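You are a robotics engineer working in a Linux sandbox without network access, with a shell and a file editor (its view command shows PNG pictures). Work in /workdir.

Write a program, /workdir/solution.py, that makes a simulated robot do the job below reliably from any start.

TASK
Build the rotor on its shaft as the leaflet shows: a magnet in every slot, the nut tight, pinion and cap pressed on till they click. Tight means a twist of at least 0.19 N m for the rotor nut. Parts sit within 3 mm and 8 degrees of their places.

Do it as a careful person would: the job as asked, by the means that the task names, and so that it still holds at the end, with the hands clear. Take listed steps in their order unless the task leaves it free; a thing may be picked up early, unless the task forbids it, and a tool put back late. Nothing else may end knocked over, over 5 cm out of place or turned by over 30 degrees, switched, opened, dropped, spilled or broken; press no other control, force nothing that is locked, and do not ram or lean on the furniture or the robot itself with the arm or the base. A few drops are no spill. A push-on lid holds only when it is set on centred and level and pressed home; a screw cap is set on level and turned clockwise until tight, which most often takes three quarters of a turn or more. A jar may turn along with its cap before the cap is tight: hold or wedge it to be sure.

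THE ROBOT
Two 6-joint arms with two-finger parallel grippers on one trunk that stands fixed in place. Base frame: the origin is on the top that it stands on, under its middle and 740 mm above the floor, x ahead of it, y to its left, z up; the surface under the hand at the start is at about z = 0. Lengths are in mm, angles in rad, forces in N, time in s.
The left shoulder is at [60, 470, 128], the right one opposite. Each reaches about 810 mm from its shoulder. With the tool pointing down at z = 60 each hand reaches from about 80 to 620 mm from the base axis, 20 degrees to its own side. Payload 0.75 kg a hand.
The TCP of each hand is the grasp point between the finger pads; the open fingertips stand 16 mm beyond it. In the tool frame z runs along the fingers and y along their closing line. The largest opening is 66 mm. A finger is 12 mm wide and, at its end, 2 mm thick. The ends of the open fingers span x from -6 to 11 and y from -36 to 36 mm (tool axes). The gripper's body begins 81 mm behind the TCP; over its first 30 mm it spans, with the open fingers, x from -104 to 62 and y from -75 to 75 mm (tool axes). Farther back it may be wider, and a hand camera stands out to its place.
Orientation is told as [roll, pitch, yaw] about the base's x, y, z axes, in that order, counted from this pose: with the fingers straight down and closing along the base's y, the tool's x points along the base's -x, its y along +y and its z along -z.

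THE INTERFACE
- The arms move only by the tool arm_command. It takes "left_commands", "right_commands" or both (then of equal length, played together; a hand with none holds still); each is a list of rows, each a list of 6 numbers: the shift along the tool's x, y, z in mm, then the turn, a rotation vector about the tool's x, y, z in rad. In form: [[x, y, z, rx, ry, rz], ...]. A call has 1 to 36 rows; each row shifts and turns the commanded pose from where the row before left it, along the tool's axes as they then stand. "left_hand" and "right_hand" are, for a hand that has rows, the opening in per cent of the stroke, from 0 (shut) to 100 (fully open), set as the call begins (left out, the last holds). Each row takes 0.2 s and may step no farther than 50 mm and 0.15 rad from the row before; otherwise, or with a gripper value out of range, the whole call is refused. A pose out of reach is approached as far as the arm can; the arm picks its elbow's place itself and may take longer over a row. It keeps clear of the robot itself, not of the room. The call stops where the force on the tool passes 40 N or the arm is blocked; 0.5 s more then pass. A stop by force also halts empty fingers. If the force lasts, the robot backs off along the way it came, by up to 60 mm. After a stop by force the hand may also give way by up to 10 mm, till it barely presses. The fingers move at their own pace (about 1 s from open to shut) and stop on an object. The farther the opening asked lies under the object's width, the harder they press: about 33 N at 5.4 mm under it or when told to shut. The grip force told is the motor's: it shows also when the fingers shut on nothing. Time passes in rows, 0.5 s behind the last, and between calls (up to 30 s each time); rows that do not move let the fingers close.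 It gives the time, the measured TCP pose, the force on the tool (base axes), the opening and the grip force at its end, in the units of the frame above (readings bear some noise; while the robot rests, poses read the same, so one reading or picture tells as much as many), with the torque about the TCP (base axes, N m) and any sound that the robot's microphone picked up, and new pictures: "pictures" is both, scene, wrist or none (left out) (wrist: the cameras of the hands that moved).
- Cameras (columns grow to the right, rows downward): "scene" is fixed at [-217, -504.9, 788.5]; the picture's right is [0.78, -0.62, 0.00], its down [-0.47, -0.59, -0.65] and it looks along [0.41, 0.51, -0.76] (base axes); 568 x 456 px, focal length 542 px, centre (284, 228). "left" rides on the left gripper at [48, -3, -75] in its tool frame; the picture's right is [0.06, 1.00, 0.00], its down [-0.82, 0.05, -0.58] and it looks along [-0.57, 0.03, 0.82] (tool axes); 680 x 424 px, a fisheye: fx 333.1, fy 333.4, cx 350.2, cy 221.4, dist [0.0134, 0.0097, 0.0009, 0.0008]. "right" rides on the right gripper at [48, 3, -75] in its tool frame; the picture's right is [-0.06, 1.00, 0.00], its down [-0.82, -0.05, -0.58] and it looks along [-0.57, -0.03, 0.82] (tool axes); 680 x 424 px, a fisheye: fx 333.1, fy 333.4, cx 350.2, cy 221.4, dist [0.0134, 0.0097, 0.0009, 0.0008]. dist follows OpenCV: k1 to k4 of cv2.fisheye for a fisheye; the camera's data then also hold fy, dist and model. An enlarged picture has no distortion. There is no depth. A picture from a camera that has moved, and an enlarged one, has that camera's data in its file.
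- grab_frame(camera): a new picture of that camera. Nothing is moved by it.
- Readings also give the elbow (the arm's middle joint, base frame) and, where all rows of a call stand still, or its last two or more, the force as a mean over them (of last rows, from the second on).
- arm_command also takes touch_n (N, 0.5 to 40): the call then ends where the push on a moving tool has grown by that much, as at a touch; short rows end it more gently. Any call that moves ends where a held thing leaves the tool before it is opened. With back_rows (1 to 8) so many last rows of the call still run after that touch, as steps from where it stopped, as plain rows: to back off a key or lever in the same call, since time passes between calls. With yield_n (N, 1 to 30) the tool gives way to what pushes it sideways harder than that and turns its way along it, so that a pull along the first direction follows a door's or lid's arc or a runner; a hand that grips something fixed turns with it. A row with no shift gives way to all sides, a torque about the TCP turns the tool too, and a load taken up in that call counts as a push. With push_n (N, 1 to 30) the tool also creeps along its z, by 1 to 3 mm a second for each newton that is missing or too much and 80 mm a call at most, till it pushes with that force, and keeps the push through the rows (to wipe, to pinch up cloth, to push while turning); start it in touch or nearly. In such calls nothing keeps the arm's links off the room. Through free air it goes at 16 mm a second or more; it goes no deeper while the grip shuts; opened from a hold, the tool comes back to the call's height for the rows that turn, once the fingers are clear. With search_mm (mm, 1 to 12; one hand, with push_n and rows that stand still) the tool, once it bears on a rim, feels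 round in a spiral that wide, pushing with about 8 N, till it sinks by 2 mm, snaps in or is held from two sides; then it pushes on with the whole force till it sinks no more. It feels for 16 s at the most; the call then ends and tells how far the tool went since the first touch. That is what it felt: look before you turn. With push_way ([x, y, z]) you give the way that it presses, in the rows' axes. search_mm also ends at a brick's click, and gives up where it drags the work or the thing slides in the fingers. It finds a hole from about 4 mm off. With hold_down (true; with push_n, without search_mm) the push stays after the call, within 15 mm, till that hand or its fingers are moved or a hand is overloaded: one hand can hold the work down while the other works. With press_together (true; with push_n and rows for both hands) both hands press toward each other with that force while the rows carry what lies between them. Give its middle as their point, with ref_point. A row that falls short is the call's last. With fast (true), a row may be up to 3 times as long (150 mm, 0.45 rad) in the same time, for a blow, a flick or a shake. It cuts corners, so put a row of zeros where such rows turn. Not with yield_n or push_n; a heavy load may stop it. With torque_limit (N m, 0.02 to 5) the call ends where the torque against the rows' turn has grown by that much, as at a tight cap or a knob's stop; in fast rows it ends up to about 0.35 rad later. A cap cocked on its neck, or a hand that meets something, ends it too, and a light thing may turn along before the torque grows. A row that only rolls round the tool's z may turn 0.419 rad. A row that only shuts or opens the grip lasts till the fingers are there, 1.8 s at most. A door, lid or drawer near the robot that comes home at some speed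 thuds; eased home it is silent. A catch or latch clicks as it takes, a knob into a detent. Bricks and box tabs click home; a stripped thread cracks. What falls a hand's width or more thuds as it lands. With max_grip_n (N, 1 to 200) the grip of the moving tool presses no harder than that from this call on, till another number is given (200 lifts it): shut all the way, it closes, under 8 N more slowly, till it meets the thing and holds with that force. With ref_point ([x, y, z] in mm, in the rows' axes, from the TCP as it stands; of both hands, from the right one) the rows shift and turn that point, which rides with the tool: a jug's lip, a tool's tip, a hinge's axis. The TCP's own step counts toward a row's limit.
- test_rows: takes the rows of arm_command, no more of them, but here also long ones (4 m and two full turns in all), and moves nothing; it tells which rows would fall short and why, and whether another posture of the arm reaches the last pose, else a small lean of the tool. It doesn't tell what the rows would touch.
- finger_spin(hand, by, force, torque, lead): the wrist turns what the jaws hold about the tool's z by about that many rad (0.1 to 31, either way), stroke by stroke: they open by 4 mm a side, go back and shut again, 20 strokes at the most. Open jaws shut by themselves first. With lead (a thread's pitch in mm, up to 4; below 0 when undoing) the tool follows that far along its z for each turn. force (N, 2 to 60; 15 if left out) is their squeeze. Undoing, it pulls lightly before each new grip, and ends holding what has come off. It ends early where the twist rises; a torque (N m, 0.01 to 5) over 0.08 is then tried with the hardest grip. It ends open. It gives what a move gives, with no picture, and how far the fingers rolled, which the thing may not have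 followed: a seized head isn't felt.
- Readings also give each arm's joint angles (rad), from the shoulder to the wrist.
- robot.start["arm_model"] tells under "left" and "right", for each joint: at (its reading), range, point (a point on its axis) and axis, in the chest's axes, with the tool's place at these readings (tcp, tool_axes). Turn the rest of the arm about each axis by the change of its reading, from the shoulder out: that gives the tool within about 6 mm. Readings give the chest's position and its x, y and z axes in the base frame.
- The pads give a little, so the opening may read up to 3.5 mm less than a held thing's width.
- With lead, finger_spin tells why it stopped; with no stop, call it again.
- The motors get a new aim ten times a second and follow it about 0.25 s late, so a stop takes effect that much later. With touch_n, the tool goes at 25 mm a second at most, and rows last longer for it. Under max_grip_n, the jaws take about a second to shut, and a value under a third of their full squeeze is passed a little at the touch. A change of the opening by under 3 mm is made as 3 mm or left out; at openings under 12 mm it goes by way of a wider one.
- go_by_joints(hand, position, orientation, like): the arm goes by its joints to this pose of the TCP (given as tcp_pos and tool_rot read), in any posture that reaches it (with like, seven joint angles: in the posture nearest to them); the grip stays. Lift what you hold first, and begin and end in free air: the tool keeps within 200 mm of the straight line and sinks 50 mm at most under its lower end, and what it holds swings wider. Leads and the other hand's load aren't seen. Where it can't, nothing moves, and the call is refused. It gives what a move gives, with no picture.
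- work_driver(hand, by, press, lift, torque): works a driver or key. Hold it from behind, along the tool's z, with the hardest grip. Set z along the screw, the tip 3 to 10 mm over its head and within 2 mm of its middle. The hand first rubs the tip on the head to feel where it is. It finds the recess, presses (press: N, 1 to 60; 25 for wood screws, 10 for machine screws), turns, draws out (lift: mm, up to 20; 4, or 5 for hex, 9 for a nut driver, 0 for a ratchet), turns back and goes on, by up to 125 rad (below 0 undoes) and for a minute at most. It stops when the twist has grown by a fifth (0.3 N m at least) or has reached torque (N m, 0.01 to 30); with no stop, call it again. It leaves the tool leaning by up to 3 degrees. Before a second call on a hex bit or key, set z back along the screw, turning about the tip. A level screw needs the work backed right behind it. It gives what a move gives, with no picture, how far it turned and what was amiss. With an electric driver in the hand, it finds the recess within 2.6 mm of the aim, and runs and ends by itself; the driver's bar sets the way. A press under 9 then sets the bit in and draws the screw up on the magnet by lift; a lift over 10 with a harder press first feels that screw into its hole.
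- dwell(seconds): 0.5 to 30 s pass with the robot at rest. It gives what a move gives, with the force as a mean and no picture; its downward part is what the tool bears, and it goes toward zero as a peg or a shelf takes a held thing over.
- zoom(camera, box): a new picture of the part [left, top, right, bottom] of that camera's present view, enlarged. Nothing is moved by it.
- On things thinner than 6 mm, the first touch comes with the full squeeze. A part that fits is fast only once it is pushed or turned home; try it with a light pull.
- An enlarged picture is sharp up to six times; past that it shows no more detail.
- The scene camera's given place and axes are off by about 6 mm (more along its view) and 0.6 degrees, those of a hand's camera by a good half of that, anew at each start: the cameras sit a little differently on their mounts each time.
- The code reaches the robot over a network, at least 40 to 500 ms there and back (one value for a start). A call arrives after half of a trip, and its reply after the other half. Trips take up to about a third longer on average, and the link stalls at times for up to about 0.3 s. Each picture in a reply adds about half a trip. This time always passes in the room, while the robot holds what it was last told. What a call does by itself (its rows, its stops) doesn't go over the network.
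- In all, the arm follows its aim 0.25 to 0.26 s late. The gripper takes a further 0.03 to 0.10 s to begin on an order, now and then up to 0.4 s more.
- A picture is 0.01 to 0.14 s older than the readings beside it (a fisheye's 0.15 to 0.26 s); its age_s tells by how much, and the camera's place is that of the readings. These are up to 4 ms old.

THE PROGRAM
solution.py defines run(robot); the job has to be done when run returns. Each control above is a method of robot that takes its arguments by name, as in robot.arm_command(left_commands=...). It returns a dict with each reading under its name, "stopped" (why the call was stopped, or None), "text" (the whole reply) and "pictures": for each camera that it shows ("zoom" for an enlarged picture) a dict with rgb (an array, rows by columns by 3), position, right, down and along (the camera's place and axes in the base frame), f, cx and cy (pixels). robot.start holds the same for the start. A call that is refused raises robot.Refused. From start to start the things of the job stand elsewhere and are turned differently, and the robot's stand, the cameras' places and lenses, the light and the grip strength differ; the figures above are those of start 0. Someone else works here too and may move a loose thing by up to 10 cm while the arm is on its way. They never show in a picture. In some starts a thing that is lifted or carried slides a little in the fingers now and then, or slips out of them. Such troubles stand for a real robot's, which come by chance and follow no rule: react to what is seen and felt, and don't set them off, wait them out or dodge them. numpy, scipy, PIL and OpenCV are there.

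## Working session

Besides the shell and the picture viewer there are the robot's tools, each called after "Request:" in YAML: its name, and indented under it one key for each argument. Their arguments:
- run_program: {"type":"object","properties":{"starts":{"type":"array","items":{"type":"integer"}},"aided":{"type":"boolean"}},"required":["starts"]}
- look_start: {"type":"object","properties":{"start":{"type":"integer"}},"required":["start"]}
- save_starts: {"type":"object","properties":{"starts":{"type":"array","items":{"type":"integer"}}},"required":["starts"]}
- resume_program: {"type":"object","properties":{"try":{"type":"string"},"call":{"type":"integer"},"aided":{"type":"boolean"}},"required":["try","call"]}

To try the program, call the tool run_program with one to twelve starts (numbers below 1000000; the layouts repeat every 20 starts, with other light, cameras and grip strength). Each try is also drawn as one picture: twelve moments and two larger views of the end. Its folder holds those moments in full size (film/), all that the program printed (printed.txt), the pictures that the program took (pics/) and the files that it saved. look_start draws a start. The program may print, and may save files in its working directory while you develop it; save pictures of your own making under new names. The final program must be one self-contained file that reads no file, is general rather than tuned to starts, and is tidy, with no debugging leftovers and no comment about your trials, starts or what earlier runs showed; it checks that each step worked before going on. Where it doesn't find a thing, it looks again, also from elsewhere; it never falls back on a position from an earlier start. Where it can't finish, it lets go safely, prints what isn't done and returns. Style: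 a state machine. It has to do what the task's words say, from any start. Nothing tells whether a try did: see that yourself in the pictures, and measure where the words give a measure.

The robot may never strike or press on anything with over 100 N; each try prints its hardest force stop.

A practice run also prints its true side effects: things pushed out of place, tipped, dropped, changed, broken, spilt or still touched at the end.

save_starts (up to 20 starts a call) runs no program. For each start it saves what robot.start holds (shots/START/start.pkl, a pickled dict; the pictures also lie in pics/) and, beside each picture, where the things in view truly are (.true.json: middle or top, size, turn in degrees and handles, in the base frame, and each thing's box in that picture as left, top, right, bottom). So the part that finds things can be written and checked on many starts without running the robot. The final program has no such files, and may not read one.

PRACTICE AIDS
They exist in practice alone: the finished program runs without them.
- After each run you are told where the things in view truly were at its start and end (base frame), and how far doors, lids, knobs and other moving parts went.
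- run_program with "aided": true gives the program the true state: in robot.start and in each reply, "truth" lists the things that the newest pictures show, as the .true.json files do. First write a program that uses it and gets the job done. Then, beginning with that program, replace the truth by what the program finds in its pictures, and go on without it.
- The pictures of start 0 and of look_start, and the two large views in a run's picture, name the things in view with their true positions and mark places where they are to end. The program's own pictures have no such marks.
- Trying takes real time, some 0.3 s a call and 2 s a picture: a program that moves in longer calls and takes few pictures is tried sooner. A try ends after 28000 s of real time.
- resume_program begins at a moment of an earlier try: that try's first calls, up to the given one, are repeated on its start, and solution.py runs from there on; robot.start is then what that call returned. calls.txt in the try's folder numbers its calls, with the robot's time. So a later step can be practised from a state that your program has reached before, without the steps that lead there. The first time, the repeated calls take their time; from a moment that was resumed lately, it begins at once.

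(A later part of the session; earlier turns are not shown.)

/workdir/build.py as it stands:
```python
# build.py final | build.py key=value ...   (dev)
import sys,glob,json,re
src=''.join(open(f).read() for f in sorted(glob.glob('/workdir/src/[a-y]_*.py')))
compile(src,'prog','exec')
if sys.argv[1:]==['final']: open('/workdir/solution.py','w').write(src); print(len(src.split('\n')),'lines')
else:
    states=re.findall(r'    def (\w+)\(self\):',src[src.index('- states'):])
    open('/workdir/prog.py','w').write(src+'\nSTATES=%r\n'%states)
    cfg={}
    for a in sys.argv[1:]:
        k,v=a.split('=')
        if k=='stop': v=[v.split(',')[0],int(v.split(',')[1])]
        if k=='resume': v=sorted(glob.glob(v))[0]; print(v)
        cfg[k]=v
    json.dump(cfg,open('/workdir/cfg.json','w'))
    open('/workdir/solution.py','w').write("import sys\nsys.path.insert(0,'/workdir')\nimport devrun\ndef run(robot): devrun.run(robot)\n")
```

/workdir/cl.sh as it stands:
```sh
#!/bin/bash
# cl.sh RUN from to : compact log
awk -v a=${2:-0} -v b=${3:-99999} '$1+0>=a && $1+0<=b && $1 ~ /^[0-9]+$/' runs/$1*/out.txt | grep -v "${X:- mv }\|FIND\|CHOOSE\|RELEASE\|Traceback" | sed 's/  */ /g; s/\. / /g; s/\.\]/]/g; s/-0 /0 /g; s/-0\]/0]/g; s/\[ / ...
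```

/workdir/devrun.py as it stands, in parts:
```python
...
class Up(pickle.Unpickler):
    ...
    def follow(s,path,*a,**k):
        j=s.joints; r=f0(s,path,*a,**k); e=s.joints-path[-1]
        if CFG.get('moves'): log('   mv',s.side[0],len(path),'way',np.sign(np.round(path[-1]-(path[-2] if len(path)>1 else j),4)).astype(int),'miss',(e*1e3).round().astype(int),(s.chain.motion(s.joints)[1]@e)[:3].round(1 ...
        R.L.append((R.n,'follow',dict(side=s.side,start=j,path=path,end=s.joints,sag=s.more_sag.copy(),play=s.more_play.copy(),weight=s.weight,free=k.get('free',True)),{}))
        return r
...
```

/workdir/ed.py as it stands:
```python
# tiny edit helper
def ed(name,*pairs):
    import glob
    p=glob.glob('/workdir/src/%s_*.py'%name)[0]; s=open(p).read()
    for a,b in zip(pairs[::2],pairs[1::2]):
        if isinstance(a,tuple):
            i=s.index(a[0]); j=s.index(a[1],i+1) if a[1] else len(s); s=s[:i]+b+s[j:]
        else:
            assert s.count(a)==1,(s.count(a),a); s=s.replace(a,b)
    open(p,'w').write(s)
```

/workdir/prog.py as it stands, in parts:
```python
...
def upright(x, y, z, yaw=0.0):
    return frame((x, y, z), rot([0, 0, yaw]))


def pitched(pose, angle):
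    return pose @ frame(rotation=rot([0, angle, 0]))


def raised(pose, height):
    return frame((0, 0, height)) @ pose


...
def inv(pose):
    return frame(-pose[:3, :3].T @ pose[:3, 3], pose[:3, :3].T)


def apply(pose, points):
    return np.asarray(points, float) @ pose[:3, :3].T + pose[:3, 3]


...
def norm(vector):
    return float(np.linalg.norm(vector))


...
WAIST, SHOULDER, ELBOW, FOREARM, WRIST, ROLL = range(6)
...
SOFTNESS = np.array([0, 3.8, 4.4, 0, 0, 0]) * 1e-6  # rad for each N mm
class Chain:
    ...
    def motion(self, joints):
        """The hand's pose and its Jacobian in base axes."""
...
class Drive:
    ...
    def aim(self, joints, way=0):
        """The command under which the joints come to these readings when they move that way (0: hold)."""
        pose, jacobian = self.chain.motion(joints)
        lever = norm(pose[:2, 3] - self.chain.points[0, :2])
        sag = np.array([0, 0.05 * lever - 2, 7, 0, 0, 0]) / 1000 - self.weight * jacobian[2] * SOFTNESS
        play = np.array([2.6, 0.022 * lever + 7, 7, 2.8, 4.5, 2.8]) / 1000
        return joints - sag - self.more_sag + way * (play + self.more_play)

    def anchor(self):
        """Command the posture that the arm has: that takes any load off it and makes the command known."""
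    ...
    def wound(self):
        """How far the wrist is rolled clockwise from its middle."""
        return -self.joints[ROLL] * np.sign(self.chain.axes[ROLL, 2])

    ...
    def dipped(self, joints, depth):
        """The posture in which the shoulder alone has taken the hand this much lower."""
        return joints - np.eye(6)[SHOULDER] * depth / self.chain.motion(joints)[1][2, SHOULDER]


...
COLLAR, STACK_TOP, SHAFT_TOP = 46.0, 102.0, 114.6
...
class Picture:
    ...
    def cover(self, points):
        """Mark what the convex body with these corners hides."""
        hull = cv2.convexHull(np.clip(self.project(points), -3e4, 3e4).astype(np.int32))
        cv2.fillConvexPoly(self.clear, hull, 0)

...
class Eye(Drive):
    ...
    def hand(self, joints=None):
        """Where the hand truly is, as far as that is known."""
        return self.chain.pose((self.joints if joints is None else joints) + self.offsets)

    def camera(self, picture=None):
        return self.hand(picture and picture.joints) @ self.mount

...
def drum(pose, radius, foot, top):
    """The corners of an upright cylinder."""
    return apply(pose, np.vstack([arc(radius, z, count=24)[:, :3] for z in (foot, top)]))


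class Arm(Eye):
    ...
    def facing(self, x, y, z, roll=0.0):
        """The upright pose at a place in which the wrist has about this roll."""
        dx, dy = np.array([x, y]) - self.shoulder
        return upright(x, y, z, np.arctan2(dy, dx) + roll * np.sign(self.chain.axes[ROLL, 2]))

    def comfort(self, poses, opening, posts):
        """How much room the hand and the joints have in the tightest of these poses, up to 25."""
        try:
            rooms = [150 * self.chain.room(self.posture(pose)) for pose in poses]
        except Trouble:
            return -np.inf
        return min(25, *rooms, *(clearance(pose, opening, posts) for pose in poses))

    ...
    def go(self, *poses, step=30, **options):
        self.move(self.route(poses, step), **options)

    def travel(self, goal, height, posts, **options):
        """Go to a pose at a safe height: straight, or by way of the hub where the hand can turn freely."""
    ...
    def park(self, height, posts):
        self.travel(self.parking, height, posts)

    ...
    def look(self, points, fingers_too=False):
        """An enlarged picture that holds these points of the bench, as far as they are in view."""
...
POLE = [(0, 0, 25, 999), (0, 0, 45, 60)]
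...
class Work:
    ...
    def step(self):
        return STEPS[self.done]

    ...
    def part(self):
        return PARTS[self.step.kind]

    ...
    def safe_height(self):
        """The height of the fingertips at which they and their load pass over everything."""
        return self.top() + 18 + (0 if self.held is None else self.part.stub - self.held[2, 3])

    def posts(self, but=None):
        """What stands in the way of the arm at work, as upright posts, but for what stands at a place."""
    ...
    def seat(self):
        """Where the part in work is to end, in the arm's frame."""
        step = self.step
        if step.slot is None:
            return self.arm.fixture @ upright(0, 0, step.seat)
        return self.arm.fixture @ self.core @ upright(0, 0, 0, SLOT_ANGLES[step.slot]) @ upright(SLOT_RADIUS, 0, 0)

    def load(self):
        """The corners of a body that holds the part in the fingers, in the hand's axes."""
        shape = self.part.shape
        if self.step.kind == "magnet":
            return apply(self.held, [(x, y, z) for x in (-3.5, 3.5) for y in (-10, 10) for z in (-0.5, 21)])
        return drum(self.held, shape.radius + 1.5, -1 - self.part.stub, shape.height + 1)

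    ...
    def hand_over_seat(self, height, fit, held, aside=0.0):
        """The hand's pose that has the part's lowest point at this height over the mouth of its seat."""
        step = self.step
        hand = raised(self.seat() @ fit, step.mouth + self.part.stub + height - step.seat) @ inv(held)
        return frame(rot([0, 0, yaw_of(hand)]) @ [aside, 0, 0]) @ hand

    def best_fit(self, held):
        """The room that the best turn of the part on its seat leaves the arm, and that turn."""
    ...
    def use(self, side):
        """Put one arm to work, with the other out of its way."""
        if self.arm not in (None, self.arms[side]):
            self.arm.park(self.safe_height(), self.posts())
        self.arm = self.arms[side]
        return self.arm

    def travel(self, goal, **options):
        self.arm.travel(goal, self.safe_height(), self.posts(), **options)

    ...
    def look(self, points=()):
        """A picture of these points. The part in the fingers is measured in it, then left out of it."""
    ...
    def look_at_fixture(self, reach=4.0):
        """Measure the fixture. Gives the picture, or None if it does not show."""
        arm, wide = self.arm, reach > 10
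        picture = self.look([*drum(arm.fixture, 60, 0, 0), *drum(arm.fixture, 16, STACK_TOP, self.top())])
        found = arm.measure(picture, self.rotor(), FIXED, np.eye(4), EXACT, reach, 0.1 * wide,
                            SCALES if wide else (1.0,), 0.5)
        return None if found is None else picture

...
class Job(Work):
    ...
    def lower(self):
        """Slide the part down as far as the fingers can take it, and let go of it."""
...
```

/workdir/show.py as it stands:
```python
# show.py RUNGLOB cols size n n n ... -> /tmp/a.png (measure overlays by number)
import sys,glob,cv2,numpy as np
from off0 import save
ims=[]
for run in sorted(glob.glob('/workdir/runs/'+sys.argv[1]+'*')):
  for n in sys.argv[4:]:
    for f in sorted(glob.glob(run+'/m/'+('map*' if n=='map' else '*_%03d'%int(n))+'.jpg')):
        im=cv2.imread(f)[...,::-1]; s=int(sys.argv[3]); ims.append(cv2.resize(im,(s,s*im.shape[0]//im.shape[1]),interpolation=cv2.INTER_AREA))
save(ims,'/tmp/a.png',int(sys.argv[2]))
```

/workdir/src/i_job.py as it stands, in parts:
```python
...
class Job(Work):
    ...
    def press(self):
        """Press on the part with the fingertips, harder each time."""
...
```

```bash
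cd /workdir && W=170 ./cl.sh 038_start66 536 573;  W=170 ./cl.sh 038_start73 383 440 | grep -v "SCREW\|r28"; python3 show.py 038_start66 4 400 188 190 191 193 194 195; cp /tmp/a.png /tmp/b.png; python3 show.py 038_start68 4 400 61 62 63 68 69 71 74 76
```

```text
 539 1231.9 see 187 l hand r15 q0.93 v0.84 s0 hand[0 0 0 0 0 0] own[0 0 0 0 0 -1.2]
 539 1231.9 see 188 l fixture r59 q0.93 v0.52 s1 hand[0 -0.4 -0.2 -0.2 1.9 0.3] own[0 0 0 0 0 0]
 540 1235.4 = miss [0.31 -0.03]
 540 1235.4 = sunk 2.059
 540 1235.4 LOWER 18 bearing
 543 1241.0 = short 14.441
 543 1241.0 INSPECT 18 bearing
 545 1243.3 see 189 l fixture r15 q0.39 v1.00 s9 FAIL
 545 1243.3 see 190 l fixture r15 q0.90 v1.00 s1 hand[-0.1 0.2 0 0.2 0.3 0.3] own[0.1 0.1 1.3 -44.8 -3.9 -6 ]
 545 1243.3 = check [0.08 0.09 15.79 -0.28 -0.07 0 ]
 545 1243.3 PRESS 18 bearing
 552 1260.9 TEXT arm_command stopped in row 17 (left hand): the force on the tool passed its limit at 40 N (the readings are from after the stop); the commanded pose is n
 553 1262.0 INSPECT 18 bearing
 555 1264.0 see 191 l fixture r15 q0.27 v0.81 s5 FAIL
 557 1266.6 see 192 l fixture r15 q0.30 v0.86 s7 FAIL
 559 1269.3 see 193 l fixture r15 q0.28 v0.77 s6 FAIL
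 561 1272.2 see 194 l fixture r15 q0.93 v0.88 s21 hand[0.1 0.2 -0.8 0.1 0.9 0.3] own[0 0 5.1 -246.4 -69.7 0.2]
 561 1272.2 = check [0.01 0.01 14.29 -0.25 -0.07 0 ]
 561 1272.2 PRESS 18 bearing
 571 1294.6 INSPECT 18 bearing
 573 1296.9 see 195 l fixture r15 q0.83 v0.86 s0 hand[0.3 0.1 0.2 0.1 -1.3 0.1] own[0.1 -0.1 -0.1 0.7 0.9 0 ]
 573 1296.9 = check [0.07 -0.13 -0.14 0 0 0 ]
 383 870.1 see 147 l hand r14 q0.85 v0.81 s0 hand[0 0 0 0 0 0] own[0.1 0 -0.1 0.2 -0.5 0.5]
 383 870.1 see 148 l fixture r59 q0.95 v0.92 s1 hand[0 1.5 -0.1 4.6 -0.7 0.4] own[0 0 0 0 0 0]
 383 870.1 ENTER 16 nut
 385 873.2 see 149 l hand r14 q0.92 v0.81 s0 hand[0 0 0 0 0 0] own[0 0 0 0.1 -0.3 -2.5]
 385 873.2 see 150 l fixture r59 q0.99 v0.58 s0 hand[0 0.1 0.3 0.9 0.1 -0.3] own[0 0 0 0 0 0]
 386 876.5 = miss [0.27 0.15]
 386 876.5 = sunk 6.3
 386 876.5 LOWER 16 nut
 386 876.5 = short 6.301
 392 884.0 see 152 l fixture r14 q0.98 v1.00 s0 hand[0 -0.2 0 0 0.4 0.5] own[0.2 -0.1 -0.6 -0.7 1 -53 ]
 401 899.6 see 154 l fixture r14 q0.99 v1.00 s0 hand[0 -0.1 0 0 0.1 0.2] own[0.1 0 -1.3 0.3 0.2 -48.8]
 409 915.3 TROUBLE the fingers missed the nut
 409 915.3 RECOVER 16 nut
 411 918.0 INSPECT 16 nut
 413 919.9 see 155 l fixture r14 q0.99 v1.00 s0 hand[0.1 -0.1 0 -0.3 0.1 0.3] own[0 0 0.2 1.2 -0.3 -47.7]
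 413 919.9 = check [0.05 -0.03 4.64 0 0 -0.05]
 418 923.6 see 157 l fixture r14 q1.00 v1.00 s0 hand[0.1 -0.1 0 0 0 0.3] own[0.2 0 0 0 0.5 -47.9]
 426 938.3 see 159 l fixture r14 q0.98 v1.00 s0 hand[0 -0.1 0 -0.1 0.2 0.2] own[0.2 -0.1 -1.2 0.9 -0.1 -38.1]
 434 954.0 TROUBLE the fingers missed the nut
 434 954.0 RECOVER 16 nut
 436 956.7 INSPECT 16 nut
 438 958.8 see 160 l fixture r14 q0.99 v1.00 s0 hand[0 -0.1 0.1 -0.3 0.2 0.1] own[0 0 -0.5 2.8 -0.3 -37.8]
 438 958.8 = check [0.03 -0.05 2.95 0 0 -0.04]
```

View /tmp/b.png

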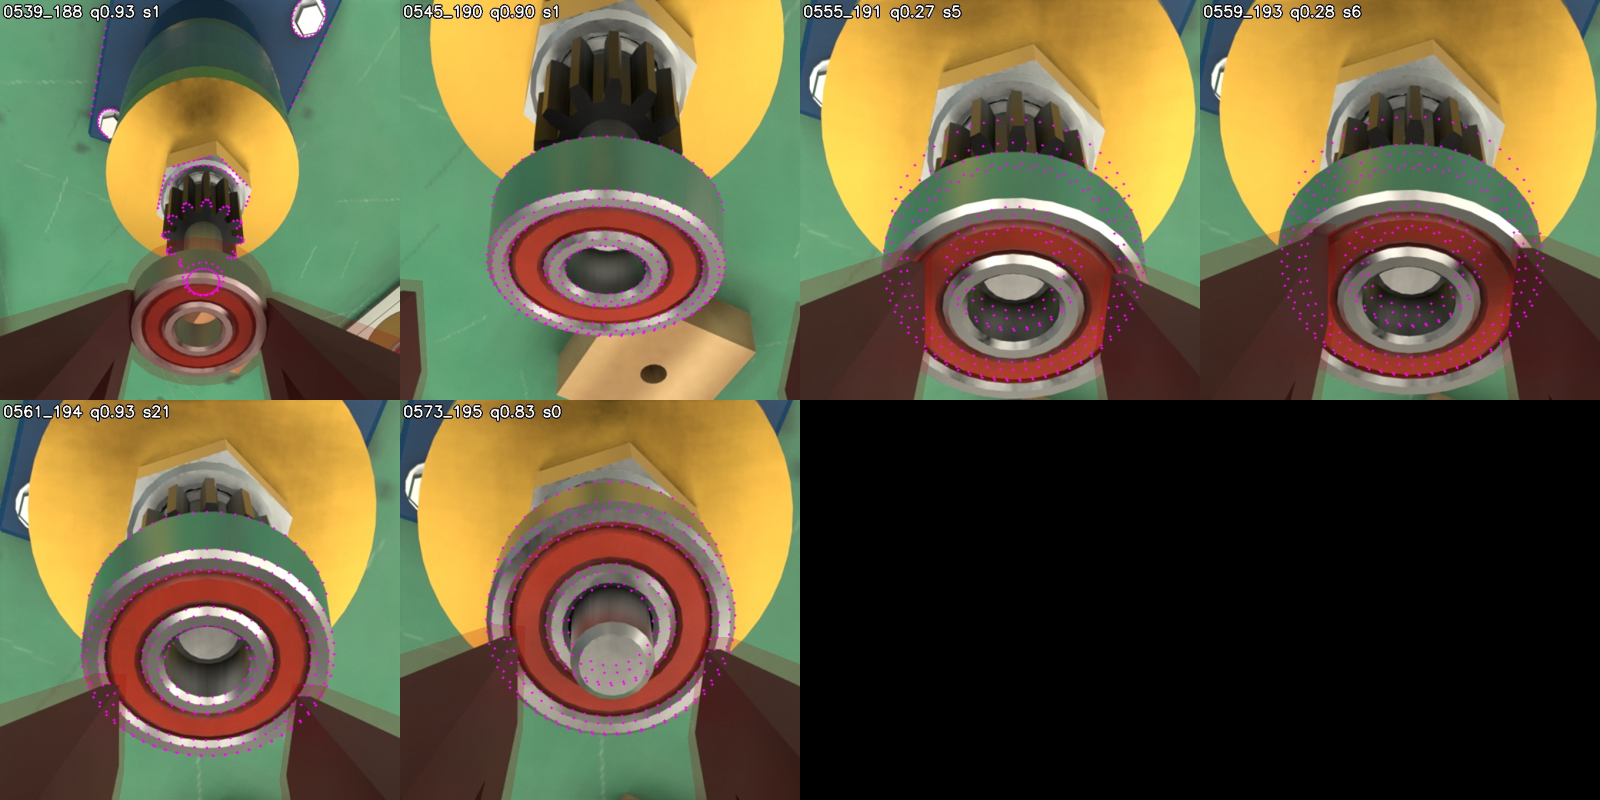

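View /tmp/a.png

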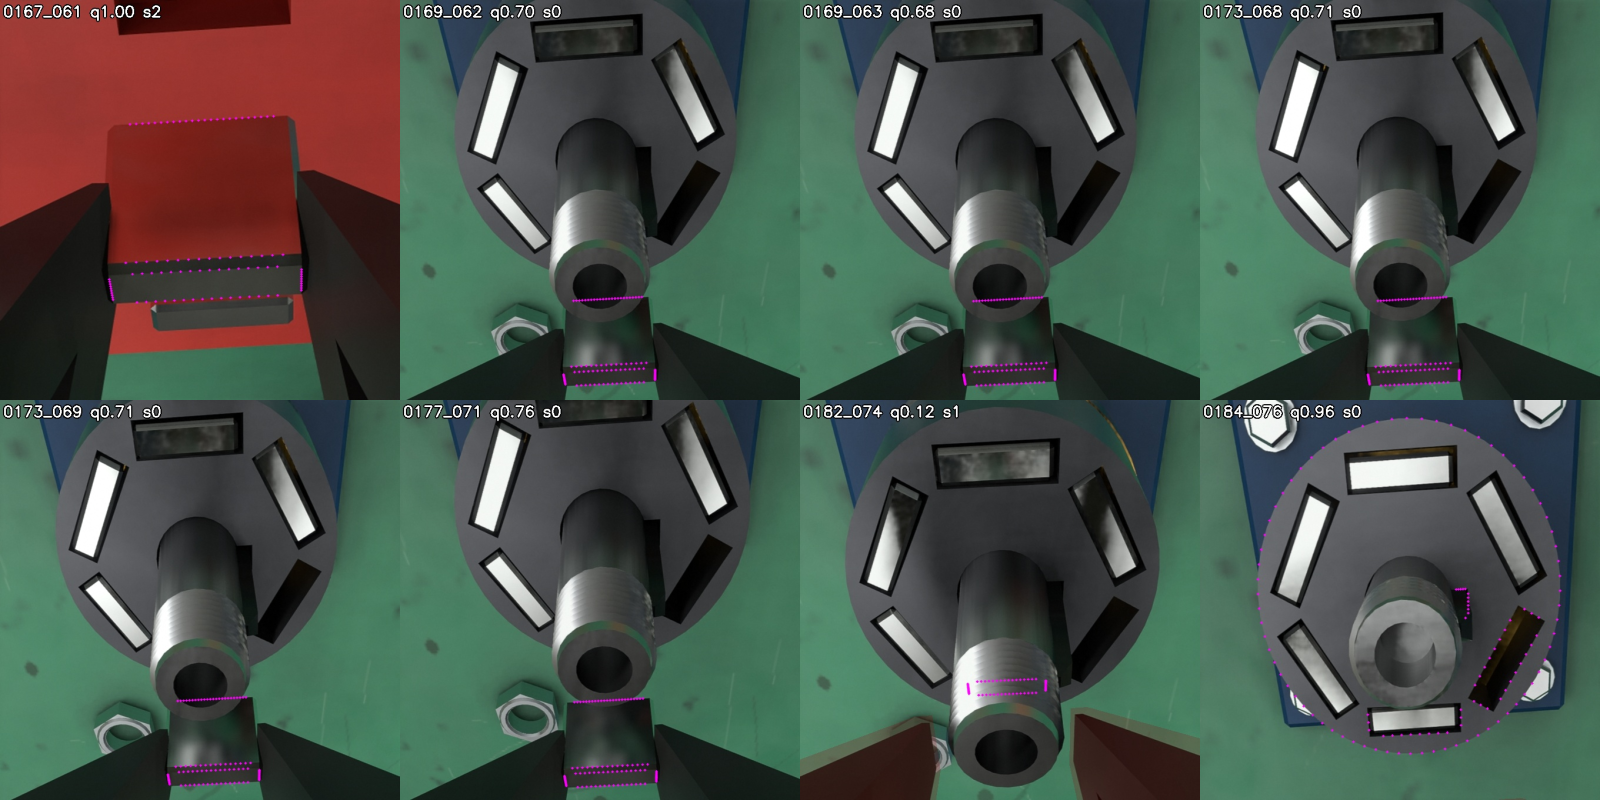

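```bash
cd /workdir && python3 - <<'E'
import glob,re,pickle,numpy as np
np.set_printoptions(suppress=True, precision=2, linewidth=200)
for f in sorted(glob.glob('runs/03[4-8]*/out.txt')):
    on=False; out=[]
    for l in open(f):
        w=l.split()
        if len(w)>4 and w[2].isupper() and w[3].isdigit(): on=w[4]=='bearing'
        if on and len(w)>3 and w[2]=='=':
            v=[float(x) for x in re.findall(r'-?\d+\.?\d*',' '.join(w[4:]))]
            out.append(w[3][:2]+(str(v) if w[3]!='check' else '[z%.1f t%.2f,%.2f]'%tuple(v[2:5])))
    if out: print(f[5:16],' '.join(out))
L=pickle.load(open('runs/038_start66/log.pkl','rb'))
for n,name,k,r in L:
    if name!='follow' and (538<=n<=543 or 550<=n<=553 or 568<=n<=571) and name!='zoom': print(n,name,r['left_tcp_pos'],r['left_wrist_force'],r['left_width'],r['left_joint angles'])
L=pickle.load(open('runs/038_start73/log.pkl','rb'))
for n,name,k,r in L:
    if name!='follow' and (386<=n<=412) and name!='zoom': print(n,name,len(k.get('left_commands',[])),r['left_tcp_pos'],r['left_tool_rot'],r['left_width'],r['left_ft_torque'][2])
E
```

```text
034_start34 mi[0.24, -0.01] su[1.358] sh[12.589] ch[z13.0 t-0.10,-0.02] ch[z0.7 t-0.00,0.00]
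034_start35 mi[-0.09, -0.29] su[1.807] sh[14.127] ch[z14.8 t-0.04,-0.02] ch[z3.9 t-0.00,-0.00] ch[z2.1 t-0.00,-0.00] ch[z-0.8 t-0.00,-0.00]
034_start38 mi[0.28, 0.43] su[0.452] mi[0.07, 0.5] su[1.021] sh[14.467] ch[z14.7 t-0.06,-0.03] ch[z0.6 t-0.01,0.00]
034_start39 mi[-0.01, -0.14] su[1.702] sh[14.846] ch[z15.7 t-0.17,-0.05] ch[z0.2 t-0.00,-0.00]
036_start45 mi[0.4, -0.31] su[3.043] sh[12.616] ch[z12.9 t-0.01,0.00] ch[z0.2 t-0.00,0.00]
036_start56 mi[0.24, -0.01] su[2.278] sh[13.904]
036_start57 mi[0.1, 0.07] su[2.063] sh[12.717] ch[z13.4 t-0.04,-0.00] ch[z0.3 t-0.00,-0.00]
037_start56 ch[z15.4 t-0.27,-0.07] ch[z2.4 t0.01,-0.00] ch[z-0.2 t-0.01,-0.00]
038_start60 mi[0.45, -0.48] su[1.551] sh[13.914] ch[z14.5 t-0.09,-0.02] ch[z0.4 t-0.00,-0.00]
038_start61 mi[0.45, 0.12] su[1.989] sh[15.603] ch[z16.6 t-0.09,-0.03] ch[z3.3 t0.00,0.00] ch[z-0.1 t0.00,0.00]
038_start62 mi[0.02, 0.01] su[1.762] sh[14.313] ch[z15.7 t-0.23,-0.06] ch[z1.2 t-0.00,-0.00] ch[z0.2 t-0.00,0.00]
038_start63 mi[-0.16, 0.26] su[1.417] sh[12.283] ch[z14.1 t-0.27,-0.10] ch[z1.9 t-0.00,-0.00] ch[z0.0 t0.00,-0.00]
038_start64 mi[0.07, -0.22] su[1.343] sh[16.081] ch[z16.3 t-0.07,-0.01] ch[z3.0 t-0.00,-0.00] ch[z0.0 t-0.00,0.00]
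038_start65 mi[0.21, 0.46] su[1.258] sh[14.819] ch[z14.4 t-0.01,-0.01] ch[z1.2 t-0.00,-0.01] ch[z0.4 t-0.00,-0.00]
038_start66 mi[0.31, -0.03] su[2.059] sh[14.441] ch[z15.8 t-0.28,-0.07] ch[z14.3 t-0.25,-0.07] ch[z-0.1 t0.00,0.00]
038_start67 mi[0.3, -0.24] su[1.929] sh[14.895] ch[z14.7 t-0.01,-0.00] ch[z2.4 t0.00,-0.00] ch[z-0.1 t-0.00,-0.00]
038_start68 mi[-0.1, -0.1] su[3.645] sh[12.674] ch[z12.4 t-0.01,0.00] ch[z0.7 t0.00,-0.00]
038_start69 mi[-0.09, 0.3] su[1.73] sh[12.756] ch[z13.5 t-0.12,-0.03] ch[z0.6 t-0.00,0.00]
038_start70 mi[0.39, -0.19] su[3.189] sh[13.088] ch[z12.7 t-0.01,0.00] ch[z0.8 t-0.00,0.00]
038_start73 mi[0.34, -0.41] su[1.359] sh[14.146] ch[z14.3 t-0.01,0.00] ch[z0.1 t0.00,0.00]
538 arm_command [206.4, 46.5, 170.3] [2.0, -4.0, 1.5] 28.6 [1.248, 0.169, 0.0, 1.564, -0.023, 1.194, -0.07]
540 arm_command [207.3, 45.1, 161.5] [-1.6, 4.3, 1.2] 28.8 [1.248, 0.192, 0.0, 1.56, -0.024, 1.194, -0.07]
541 arm_command [207.7, 44.8, 159.6] [2.0, -6.6, 2.0] 28.8 [1.246, 0.19, 0.0, 1.571, -0.024, 1.178, -0.07]
542 go_by_joints [207.7, 44.9, 159.6] [-1.1, 2.1, -4.6] 28.8 [1.246, 0.19, 0.0, 1.571, -0.024, 1.178, -0.07]
543 arm_command [207.7, 44.9, 159.6] [1.8, -3.7, 1.5] 43.7 [1.246, 0.188, 0.0, 1.571, -0.024, 1.178, -0.07]
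550 arm_command [208.4, 43.9, 174.2] [-2.8, 8.6, -4.8] 19.7 [1.253, 0.36, 0.0, 1.258, -0.04, 1.573, -0.063]
551 arm_command [208.7, 43.6, 173.0] [1.7, -2.6, 0.7] 19.7 [1.253, 0.36, 0.0, 1.262, -0.04, 1.569, -0.063]
552 arm_command [208.8, 43.7, 170.3] [-3.0, 8.8, -4.2] 19.7 [1.253, 0.339, 0.0, 1.304, -0.042, 1.518, -0.063]
553 go_by_joints [208.9, 43.8, 170.5] [-0.9, 1.7, 0.7] 19.7 [1.253, 0.339, 0.0, 1.302, -0.042, 1.52, -0.063]
568 arm_command [208.0, 43.3, 171.3] [3.2, -8.8, 4.3] 19.7 [1.253, 0.36, 0.0, 1.267, -0.038, 1.56, -0.066]
569 arm_command [208.4, 42.7, 169.9] [2.4, -6.9, 2.2] 19.7 [1.253, 0.361, 0.0, 1.272, -0.038, 1.553, -0.066]
570 arm_command [208.0, 44.1, 153.4] [0.5, -0.2, -1.5] 19.7 [1.255, 0.368, 0.0, 1.316, -0.04, 1.511, -0.066]
571 go_by_joints [207.9, 44.0, 153.6] [1.9, -4.4, 0.9] 19.7 [1.255, 0.368, 0.0, 1.316, -0.04, 1.511, -0.066]
386 arm_command 9 [198.9, -62.6, 129.8] [0.007, 0.033, -2.854] 23.2 -0.05
387 arm_command 4 [199.0, -62.2, 129.6] [-0.032, 0.01, 2.067] 23.2 0.04
388 go_by_joints 0 [199.1, -62.2, 129.8] [-0.032, 0.009, 2.063] 23.2 -0.01
389 arm_command 1 [198.8, -61.6, 132.3] [-0.032, 0.009, 2.068] 40.2 0.04
390 arm_command 13 [198.8, -62.0, 130.1] [-0.024, -0.023, 1.037] 40.2 0.01
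393 arm_command 5 [200.3, -61.8, 125.3] [-0.026, -0.014, 1.042] 40.2 -0.07
394 arm_command 5 [200.3, -62.5, 129.5] [-0.033, -0.007, 1.042] 40.2 0.02
395 arm_command 1 [199.9, -62.8, 129.6] [-0.035, -0.009, 1.042] 23.2 -0.07
396 arm_command 13 [199.1, -62.6, 128.2] [-0.023, 0.021, 2.068] 23.2 0.09
397 go_by_joints 0 [199.1, -62.6, 128.1] [-0.023, 0.023, 2.065] 23.2 0.11
398 arm_command 1 [198.4, -62.4, 128.9] [-0.021, 0.019, 2.065] 40.2 0.01
399 arm_command 13 [198.9, -62.7, 131.0] [-0.033, -0.007, 1.047] 40.2 0.0
402 arm_command 5 [200.0, -62.4, 128.8] [-0.029, -0.009, 1.05] 40.2 0.01
403 arm_command 5 [199.5, -62.1, 131.5] [-0.031, -0.007, 1.051] 40.2 -0.02
404 arm_command 5 [199.6, -62.2, 136.4] [-0.031, -0.005, 1.051] 40.2 0.0
405 arm_command 5 [200.1, -62.6, 136.7] [-0.031, -0.009, 1.052] 40.2 -0.04
406 arm_command 5 [200.0, -63.4, 140.8] [-0.035, -0.003, 1.052] 40.2 -0.01
407 arm_command 5 [199.9, -63.1, 144.0] [-0.037, 0.0, 1.052] 40.2 0.01
408 arm_command 5 [199.8, -63.2, 144.8] [-0.039, 0.002, 1.052] 40.2 -0.01
409 arm_command 1 [199.7, -63.2, 143.1] [-0.037, 0.0, 1.052] 0.0 0.05
410 go_by_joints 0 [199.9, -63.7, 142.6] [-0.04, 0.003, 1.052] 0.0 0.02
411 arm_command 1 [199.9, -62.3, 147.2] [-0.037, 0.0, 1.052] 40.0 0.02
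412 arm_command 5 [199.8, -62.3, 150.6] [-0.038, 0.002, 1.053] 40.0 -0.01
```

```bash
cd /workdir && python3 - <<'E'
import glob,re,pickle,numpy as np
np.set_printoptions(suppress=True, precision=1, linewidth=200)
L=pickle.load(open('runs/038_start73/log.pkl','rb'))
for n,name,k,r in L:
    if name=='follow' and 372<=n<=436 and k['side']=='left': print(n,len(k['path']),'want',1e3*(k['path'][-1]-k['start'])[:5],'miss',1e3*(k['end']-k['path'][-1])[:5],'sag',1e3*k['sag'][[1,2,4]],'play',1e3*k['play'][[1,2,4]],k['weight'],'el %.2f'%k['end'][2])
E
```

```text
372 16 want [-164.1 -215.6  566.5   -6.5 -352.4] miss [ 0.7  2.6 -3.4 -1.1 -0.1] sag [ 1.5 -2.4 -2. ] play [ 1.1 -2.1 -1.4] 0.0 el 1.26
374 6 want [  6.5   8.6 -16.3   0.8   8.7] miss [-0.3  1.6 -0.   4.6  3.5] sag [ 1.8 -2.4 -1.6] play [ 0.9 -2.1 -1.6] 0.0 el 1.24
376 7 want [   1.2   65.2   89.8   -4.7 -160.5] miss [-1.1 -0.3 -0.   3.6  5.8] sag [ 1.8 -2.4 -1. ] play [ 1.  -2.1 -1.2] 0.0 el 1.33
377 1 want [ 0.   0.   0.   0.  -5.8] miss [ 0.4  0.4 -0.3 -0.5 -0.3] sag [ 1.8 -2.4 -1.1] play [ 1.  -2.1 -1.3] 0.0 el 1.33
379 5 want [ -0.  -32.2 -31.3  -0.1  63.6] miss [-0.1  1.3  7.5  1.  -2.8] sag [ 2.  -0.9 -1.4] play [ 1.1 -1.2 -1.1] 0 el 1.31
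382 35 want [ 208.9  177.  -679.4  -10.8  497.8] miss [-0.3 -1.   6.4  0.4 -6.7] sag [ 1.8  0.4 -2. ] play [ 1.  -2.  -1.5] 0 el 0.63
384 4 want [-39.3 -32.1  81.   -1.3 -54. ] miss [ 1.2 -0.   1.5 -2.  -1.4] sag [ 1.8  0.7 -2.2] play [ 1.  -2.1 -1.6] 0 el 0.71
386 5 want [ 0.  26.9  0.   0.   0. ] miss [-0.  -7.7  5.1 -0.3 -8.3] sag [ 1.8  0.7 -2.2] play [ 1.  -2.1 -1.6] 0 el 0.72
393 1 want [ -4.  -14.7  31.1   5.8 -32.5] miss [-0.5  3.7  5.1 -0.8 -0.5] sag [ 2.6  1.7 -2.2] play [ 1.4 -2.8 -1.6] 0.0 el 0.75
394 1 want [ 0.  -3.7 -5.1  0.   0.5] miss [ 0.3 -2.6  2.6 -0.1 -1.6] sag [ 2.   2.3 -2.4] play [ 1.1 -2.4 -1.5] 0.0 el 0.75
402 1 want [-2.7  2.3  0.   0.7  0. ] miss [ 0.1  1.9 -0.4  0.8  0.4] sag [ 2.4  2.3 -2.4] play [ 0.9 -2.4 -1.5] 0.0 el 0.74
403 1 want [ 0.  -1.9  0.   0.   0. ] miss [ 0.8 -2.9 -0.2 -0.1  2.2] sag [ 1.8  2.3 -2.4] play [ 0.6 -2.4 -1.5] 0.0 el 0.74
404 1 want [0.  2.9 0.  0.  0. ] miss [ -0.6  -1.2 -19.5   1.4  16.4] sag [ 1.6  2.3 -2.4] play [ 0.7 -2.4 -1.5] 0.0 el 0.72
405 1 want [0.  1.2 0.  0.  0. ] miss [  0.3   6.1 -14.4  -2.8  10. ] sag [ 2.8  2.3 -2.4] play [-0.  -2.4 -1.5] 0.0 el 0.71
406 1 want [ 0.  -6.1  0.   0.   0. ] miss [  0.1   4.7 -11.1   1.3   5.4] sag [ 3.8  2.3 -2.4] play [ 0.5 -2.4 -1.5] 0.0 el 0.70
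407 1 want [ 0.  -6.2  0.   0.   0. ] miss [-0.2  1.9 -2.8  0.6  3.5] sag [ 4.1  2.3 -2.4] play [ 0.8 -2.4 -1.5] 0.0 el 0.70
408 1 want [ 0.  -1.9  0.   0.   0. ] miss [ 0.2 -0.8  2.2 -0.1 -2.4] sag [ 4.   2.3 -2.4] play [ 0.7 -2.4 -1.5] 0.0 el 0.70
412 1 want [ -0.    2.7 -14.6   0.   11.9] miss [-0.1 -2.5  2.9  0.6 -2.4] sag [ 3.5  2.8 -2.6] play [ 1.  -2.1 -1.4] 0.0 el 0.68
419 5 want [  0.2   3.8  69.8  -1.2 -61.8] miss [ 0.7 -1.9  2.8 -2.7 -3. ] sag [ 3.1  3.4 -2.9] play [ 0.8 -2.4 -1.5] 0.0 el 0.75
427 1 want [-1.9  1.1  0.   0.4  0. ] miss [  1.6  -2.7 -13.2   2.4  11.9] sag [ 2.6  3.4 -2.9] play [ 1.1 -2.4 -1.5] 0.0 el 0.73
428 1 want [-3.1  2.7  0.  -2.4  0. ] miss [  1.1  -0.9 -11.3   0.2   8.8] sag [ 2.4  3.4 -2.9] play [ 1.2 -2.4 -1.5] 0.0 el 0.72
429 1 want [0.  0.9 0.  0.  0. ] miss [-0.4 -2.5 -8.4 -0.1  7.2] sag [ 1.9  3.4 -2.9] play [ 1.5 -2.4 -1.5] 0.0 el 0.71
430 1 want [0.  2.5 0.  0.  0. ] miss [-0.  -0.8  0.3 -1.4 -0.6] sag [ 1.7  3.4 -2.9] play [ 1.6 -2.4 -1.5] 0.0 el 0.71
431 1 want [0.  0.8 0.  0.  0. ] miss [-0.1  0.5  0.2 -0.7 -0.9] sag [ 1.8  3.4 -2.9] play [ 1.5 -2.4 -1.5] 0.0 el 0.71
432 1 want [ 0.  -0.5  0.   0.   0. ] miss [ 0.2  1.7 -4.4 -2.9 -1. ] sag [ 2.2  3.4 -2.9] play [ 1.7 -2.4 -1.5] 0.0 el 0.71
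433 1 want [ 0.7 -1.7  0.   4.9  0. ] miss [-0.4  2.3 -3.6  0.9  5.8] sag [ 2.6  3.4 -2.9] play [ 2.  -2.4 -1.5] 0.0 el 0.70
```

```bash
cd /workdir && cat > sl.py <<'E'
import glob,re,sys
for f in sorted(sum([glob.glob('/workdir/runs/%s*/out.txt'%r) for r in sys.argv[1:]],[])):
    out=[]; st=kind=''
    for l in open(f):
        w=l.split()
        if len(w)>4 and w[2].isupper() and w[3].isdigit(): st,kind=w[2][:2].lower(),w[4][:3]+w[3]
        if ' see ' in l and ' hand r' in l and 'own' in l and st!='pr':
            v=[float(x) for x in re.findall(r'-?\d+\.?\d*',l.split('own')[1])]
            if abs(v[2])>1.1 or abs(v[4])>40 or (abs(v[0])>1.5 and st!='pi'): out.append('%s/%s[%.1f,%.1f,%d]'%(kind,st,v[0],v[2],v[4]))
        if 'held thing' in l or 'not in the fingers' in l or 'has left' in l: out.append('DROP %s/%s'%(kind,st))
        if 'fingers missed' in l: out.append('MISS %s/%s'%(kind,st))
    print(f.split('/')[-2],' '.join(out))
E
python3 sl.py 031 034 036 038 | cut -c1-260; python3 - <<'E'
import glob,re,pickle,numpy as np
for run,a,b in (('038_start61',366,373),('038_start66',388,393)):
  L=pickle.load(open('runs/%s/log.pkl'%run,'rb'))
  for n,name,k,r in L:
    if name!='follow' and a<=n<=b and name!='zoom': print(n,name,len(k.get('left_commands',[])),r['left_tcp_pos'],r['left_width'],[l for l in r['text'].split('\n') if 'heard' in l or 'stopped' in l])
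E
python3 show.py 038_start61 4 400 map
```

```text
031_start31 cor1/ca[-0.0,-4.1,2] mag2/lo[3.2,-2.8,-79] mag4/lo[2.4,-4.2,-50] mag5/lo[-1.5,-0.2,79] mag6/lo[4.0,-3.2,-108] mag7/lo[3.0,-2.2,-84] mag10/lo[-0.2,2.4,-90] mag12/lo[-7.3,0.6,193] mag13/lo[-6.6,6.2,-40] MISS bea18/pi
031_start32 DROP rin0/ca mag3/lo[-7.5,0.8,194] mag14/lo[-0.7,-0.6,47] bea18/ca[0.8,7.7,56] DROP bea18/lo
031_start33 rin0/ca[0.2,-3.3,-20] DROP rin0/re mag2/lo[-7.5,-1.5,202] mag3/lo[2.7,-1.9,-79] mag4/lo[2.1,-1.8,-56] mag5/lo[2.3,-1.8,-63] mag6/lo[1.5,-1.1,-43] mag9/lo[0.8,-1.4,-3] mag10/lo[-2.8,-5.1,41] mag13/pi[-3.0,2.2,109] mag13/ca[3.2,-1.7,-111]
034_start34 mag11/en[-2.6,2.5,60] mag11/en[3.4,-2.3,-104] mag13/en[-1.7,1.4,44] mag13/en[-3.2,2.8,84]
034_start35 cor8/ca[-0.1,-4.4,2] MISS nut16/pi nut16/ca[-0.2,-1.5,14]
034_start36 mag3/en[-4.0,3.3,98] mag3/en[3.8,-2.8,-103]
034_start37 cor1/ca[-0.1,-3.1,4] DROP mag5/in mag9/en[-2.4,1.2,99] mag9/en[1.4,-0.4,-59]
034_start38 
034_start39 mag5/pi[0.9,-1.3,1] mag12/pi[1.0,-1.2,1]
036_start41 
036_start45 
036_start50 mag10/en[-0.2,-2.3,2] bea18/ca[-0.4,-1.2,1]
036_start53 mag2/pi[0.0,1.2,-1]
036_start56 MISS rin15/pi
036_start57 
038_start60 
038_start61 mag3/pi[0.1,-2.3,7] mag13/ca[0.1,-1.9,0] DROP rin15/ca
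038_start62 mag5/ca[-0.0,-2.2,0] nut16/ca[0.3,-4.1,4] cap19/ca[-0.8,-2.0,-3]
038_start63 mag13/ca[0.0,-2.6,0]
038_start64 rin0/ca[0.0,-2.1,-1] MISS cor1/pi mag9/ca[-0.1,-1.4,3] mag12/ca[0.0,-1.9,0]
038_start65 
038_start66 DROP nut16/pi MISS cap19/pi
038_start67 
038_start68 
038_start69 
038_start70 
038_start73 MISS nut16/sc MISS nut16/sc
366 arm_command 5 [43.9, 317.3, 16.4] 66.0 []
367 arm_command 5 [44.1, 317.0, 16.5] 66.0 []
368 arm_command 1 [44.4, 316.9, 16.5] 55.2 []
369 arm_command 9 [43.9, 316.5, 41.7] 55.2 []
371 arm_command 35 [162.6, 90.8, 150.1] 0.0 ['stopped in row 23 (left hand): the held thing left the tool; the commanded pose is now the measured one']
372 go_by_joints 0 [162.7, 90.6, 150.1] 0.0 []
373 arm_command 1 [162.3, 90.3, 150.1] 66.0 []
388 arm_command 11 [289.2, 189.8, 20.3] 40.1 []
389 arm_command 5 [288.2, 189.3, 18.2] 40.1 []
390 arm_command 1 [288.1, 189.5, 18.1] 23.3 []
391 arm_command 9 [288.1, 190.0, 43.2] 0.0 ['stopped in row 7 (left hand): the held thing left the tool; the commanded pose is now the measured one']
392 go_by_joints 0 [287.8, 190.3, 43.2] 0.0 []
393 arm_command 1 [288.4, 189.6, 43.1] 40.1 []
```

```bash
cd /workdir && python3 - <<'E'
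from ed import ed
ed('b',
'SOFTNESS = np.array([0, 3.8, 4.4, 0, 0, 0]) * 1e-6','SOFTNESS = np.array([23, 3.8, 4.4, 97, 27, 0]) * 1e-6',
'''        self.more_sag, self.more_play = np.zeros(6), np.zeros(6)
''','''        self.offsets, self.more_sag, self.more_play = np.zeros((3, 6))
''',
('''    def aim(self, joints, way=0):''','''    def anchor(self):'''),
'''    def aim(self, joints, way=0, push=0.0):
        """The command that brings the joints to these readings, moving that way (0: hold) and pushing down."""
        pose, jacobian = self.chain.motion(joints + self.offsets)
        lever = norm(pose[:2, 3] - self.chain.points[0, :2])
        sag = np.array([0, 0.05 * lever - 2, 7, 0, 0, 0]) / 1000 + (push - self.weight) * jacobian[2] * SOFTNESS
        play = np.array([2.6, 0.022 * lever + 7, 7, 2.8, 4.5, 2.8]) / 1000
        return joints - sag - self.more_sag + way * (play + self.more_play)

''',
'''        orders = [self.aim(joints, way) - share * force * SOFTNESS * self.chain.motion(joints)[1][2]
                  for joints, share in shares]
''','''        orders = [self.aim(joints, way, share * force) for joints, share in shares]
''',
('''            error, wanted, ease = goal''','''    def wound('''),
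'''            before, wanted, ease = self.joints, self.joints.copy(), 1 + attempt / 6
            for group in ([WAIST, FOREARM], [ELBOW, WRIST], [ROLL]):
                if norm(sideways[:, group] @ (goal - before)[group]) > tolerance * ease:
                    wanted[group] = goal[group]
            rise = jacobian[2] @ (goal - wanted)
            if abs(rise) > height * ease:
                wanted = self.dipped(wanted, -rise)
            error = wanted - before
            urge *= urge * error > 0
            if not error.any() or not self.follow([wanted + urge]):
                return
            urge += (np.abs(self.joints - before) < 0.4 * np.abs(error)) * np.clip(error, -0.0015, 0.0015)

''')
ed('h','upright(-3, 0, -2.5), [-0.25]','upright(-3, 0, -2.5), [-0.12]',
'''            self.arm.park(self.safe_height(), self.posts())
        self.arm = self.arms[side]
''','''            self.arm.park(self.safe_height(), self.posts())
        self.arm = self.arms[side]
        self.arm.clicks = 0
''',
'''        picture = arm.look([*points, *apply(arm.hand(), self.load() * [1.3, 1.3, 1])], self.step.kind == "magnet")
''','''        small = self.step.kind == "magnet"
        picture = arm.look([*points, *apply(arm.hand(), self.load() * [1.3, 1.3, 1])], fingers_too=small)
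        if small and len(points) and self.behind_shaft(arm.hand()):
            picture.cover(apply(inv(arm.camera()), drum(arm.fixture, 9, STACK_TOP, SHAFT_TOP)))
''',
'room -= 22 * (apply(inv(poses[0]), arm.fixture[:3, 3])[0] < 0)','room -= 22 * self.behind_shaft(poses[0])',
'''    def gripping(self):''','''    def behind_shaft(self, hand):
        """Whether the shaft is on the camera's side of the fingertips."""
        return apply(inv(hand), self.arm.fixture[:3, 3] + [0, 0, hand[2, 3]])[0] < 0

    def gripping(self):''')
ed('i','self.use(spot.side).clicks = 0','self.use(spot.side)',
'''        arm.go(raised(arm.hand(), rise), step=10)
        place = self''','''        arm.go(raised(arm.hand(), rise), step=10)
        if arm.comfort([raised(view, 10)], 0, np.array(POLE, float)) < 10:
            arm = self.use(next(side for side in self.arms if side != arm.side))
            view = arm.facing(*self.seat()[:2, 3], view[2, 3])
            self.travel(view)
            self.look_at_fixture()
        place = self''',
'''        arm.press(path[1:], force)
        self.proud = 0.0
''','''        arm.press(path[1:], force)
        self.proud = max(arm.hand()[2, 3] - home[2, 3], 0)
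''')
E
python3 build.py; python3 - <<'E'
from rec import *
import devrun,json
for run in ('038_start60','038_start73','038_start61','038_start67'):
    f=glob.glob('runs/%s/ck/*carry_18.pkl'%run)[0]
    job=devrun.Up(open(f,'rb')).load()[1]; a=job.arm
    for lean in (0,-0.08,-0.12,-0.25):
        held=inv(pitched(inv(job.part.grip),lean)); room,fit=job.best_fit(held); p=job.hand_over_seat(19,fit,held,23); q=job.hand_over_seat(19,fit,held)
        print(run,lean,round(room,1),[a.comfort([x],0,np.array(POLE,float)).__round__(1) for x in (p,q)],end=' | ')
    print(a.comfort([a.facing(*a.fixture[:2,3],175)],0,np.array(POLE,float)),job.arms['right'].comfort([job.arms['right'].facing(*job.arms['right'].fixture[:2,3],185)],0,np.array(POLE,float)))
import collections
c=collections.Counter()
for f in glob.glob('runs/03[1468]*/ck/*choose_0.pkl'):
    pass
E
grep -n "^ *[0-9]* .*INSPECT" /dev/null; sed -n "/def inspect/,/def press/p" src/i_job.py
```

```text
038_start60 0 15.2 [25, np.float64(15.4)] | 038_start60 -0.08 10.6 [np.float64(7.8), np.float64(8.6)] | 038_start60 -0.12 12.9 [np.float64(9.0), 25] | 038_start60 -0.25 25.0 [25, 25] | -inf 25
038_start73 0 15.3 [np.float64(23.3), np.float64(15.4)] | 038_start73 -0.08 10.1 [np.float64(6.4), np.float64(6.9)] | 038_start73 -0.12 12.4 [np.float64(7.9), 25] | 038_start73 -0.25 25.0 [25, 25] | -inf 25
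038_start61 0 24.9 [25, 25] | 038_start61 -0.08 24.9 [25, 25] | 038_start61 -0.12 24.9 [25, 25] | 038_start61 -0.25 24.9 [25, 25] | 25 25
038_start67 0 24.9 [25, 25] | 038_start67 -0.08 24.9 [25, 25] | 038_start67 -0.12 24.9 [25, 25] | 038_start67 -0.25 24.9 [25, 25] | 25 25
    def inspect(self):
        """See how the part sits, and say what it still needs."""
        arm, step = self.arm, self.step
        view = upright(*self.seat()[:2, 3], step.seat + self.proud + self.part.shape.height + 15, yaw_of(arm.hand()))
        rise = max(view[2, 3] - arm.hand()[2, 3], 0)
        arm.go(raised(arm.hand(), rise), step=10)
        if arm.comfort([raised(view, 10)], 0, np.array(POLE, float)) < 10:
            arm = self.use(next(side for side in self.arms if side != arm.side))
            view = arm.facing(*self.seat()[:2, 3], view[2, 3])
            self.travel(view)
            self.look_at_fixture()
        place = self.look_at_fitted(self.proud)
        for shift, proud in ((6, 0), (0, self.proud), (10, (step.mouth - step.seat) / 2), (3, step.mouth - step.seat)):
            if place is None:
                arm.go(raised(view, max(self.top() + 8 - view[2, 3], proud)) @ frame((shift, 0, 0)), step=10)
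                place = self.look_at_fitted(proud)
        if place is None or place[2, 3] < step.seat - 3:
            self.at_seat = False
            raise Trouble("the %s is not on its seat" % step.kind)
        self.proud = place[2, 3] - step.seat
        self.check = between(inv(arm.fixture) @ self.seat(), place)
        if step.kind == "nut" and (self.proud > 1.5 or not self.tries["tight"]):
            self.tries["stroke"] += 1
            return "screw"
        clicked = step.kind in CLICKING and arm.clicks > 0
        unheard = step.kind in CLICKING and not clicked and self.tries["press"] < len(FORCES)
        if unheard or self.proud > (2.0 if clicked or step.kind == "magnet" else 1.0):
            return "press"
        self.yaws.append(yaw_of(place))
        self.tries.clear()
        self.duds.clear()
        return "choose"

    def press(self):
```

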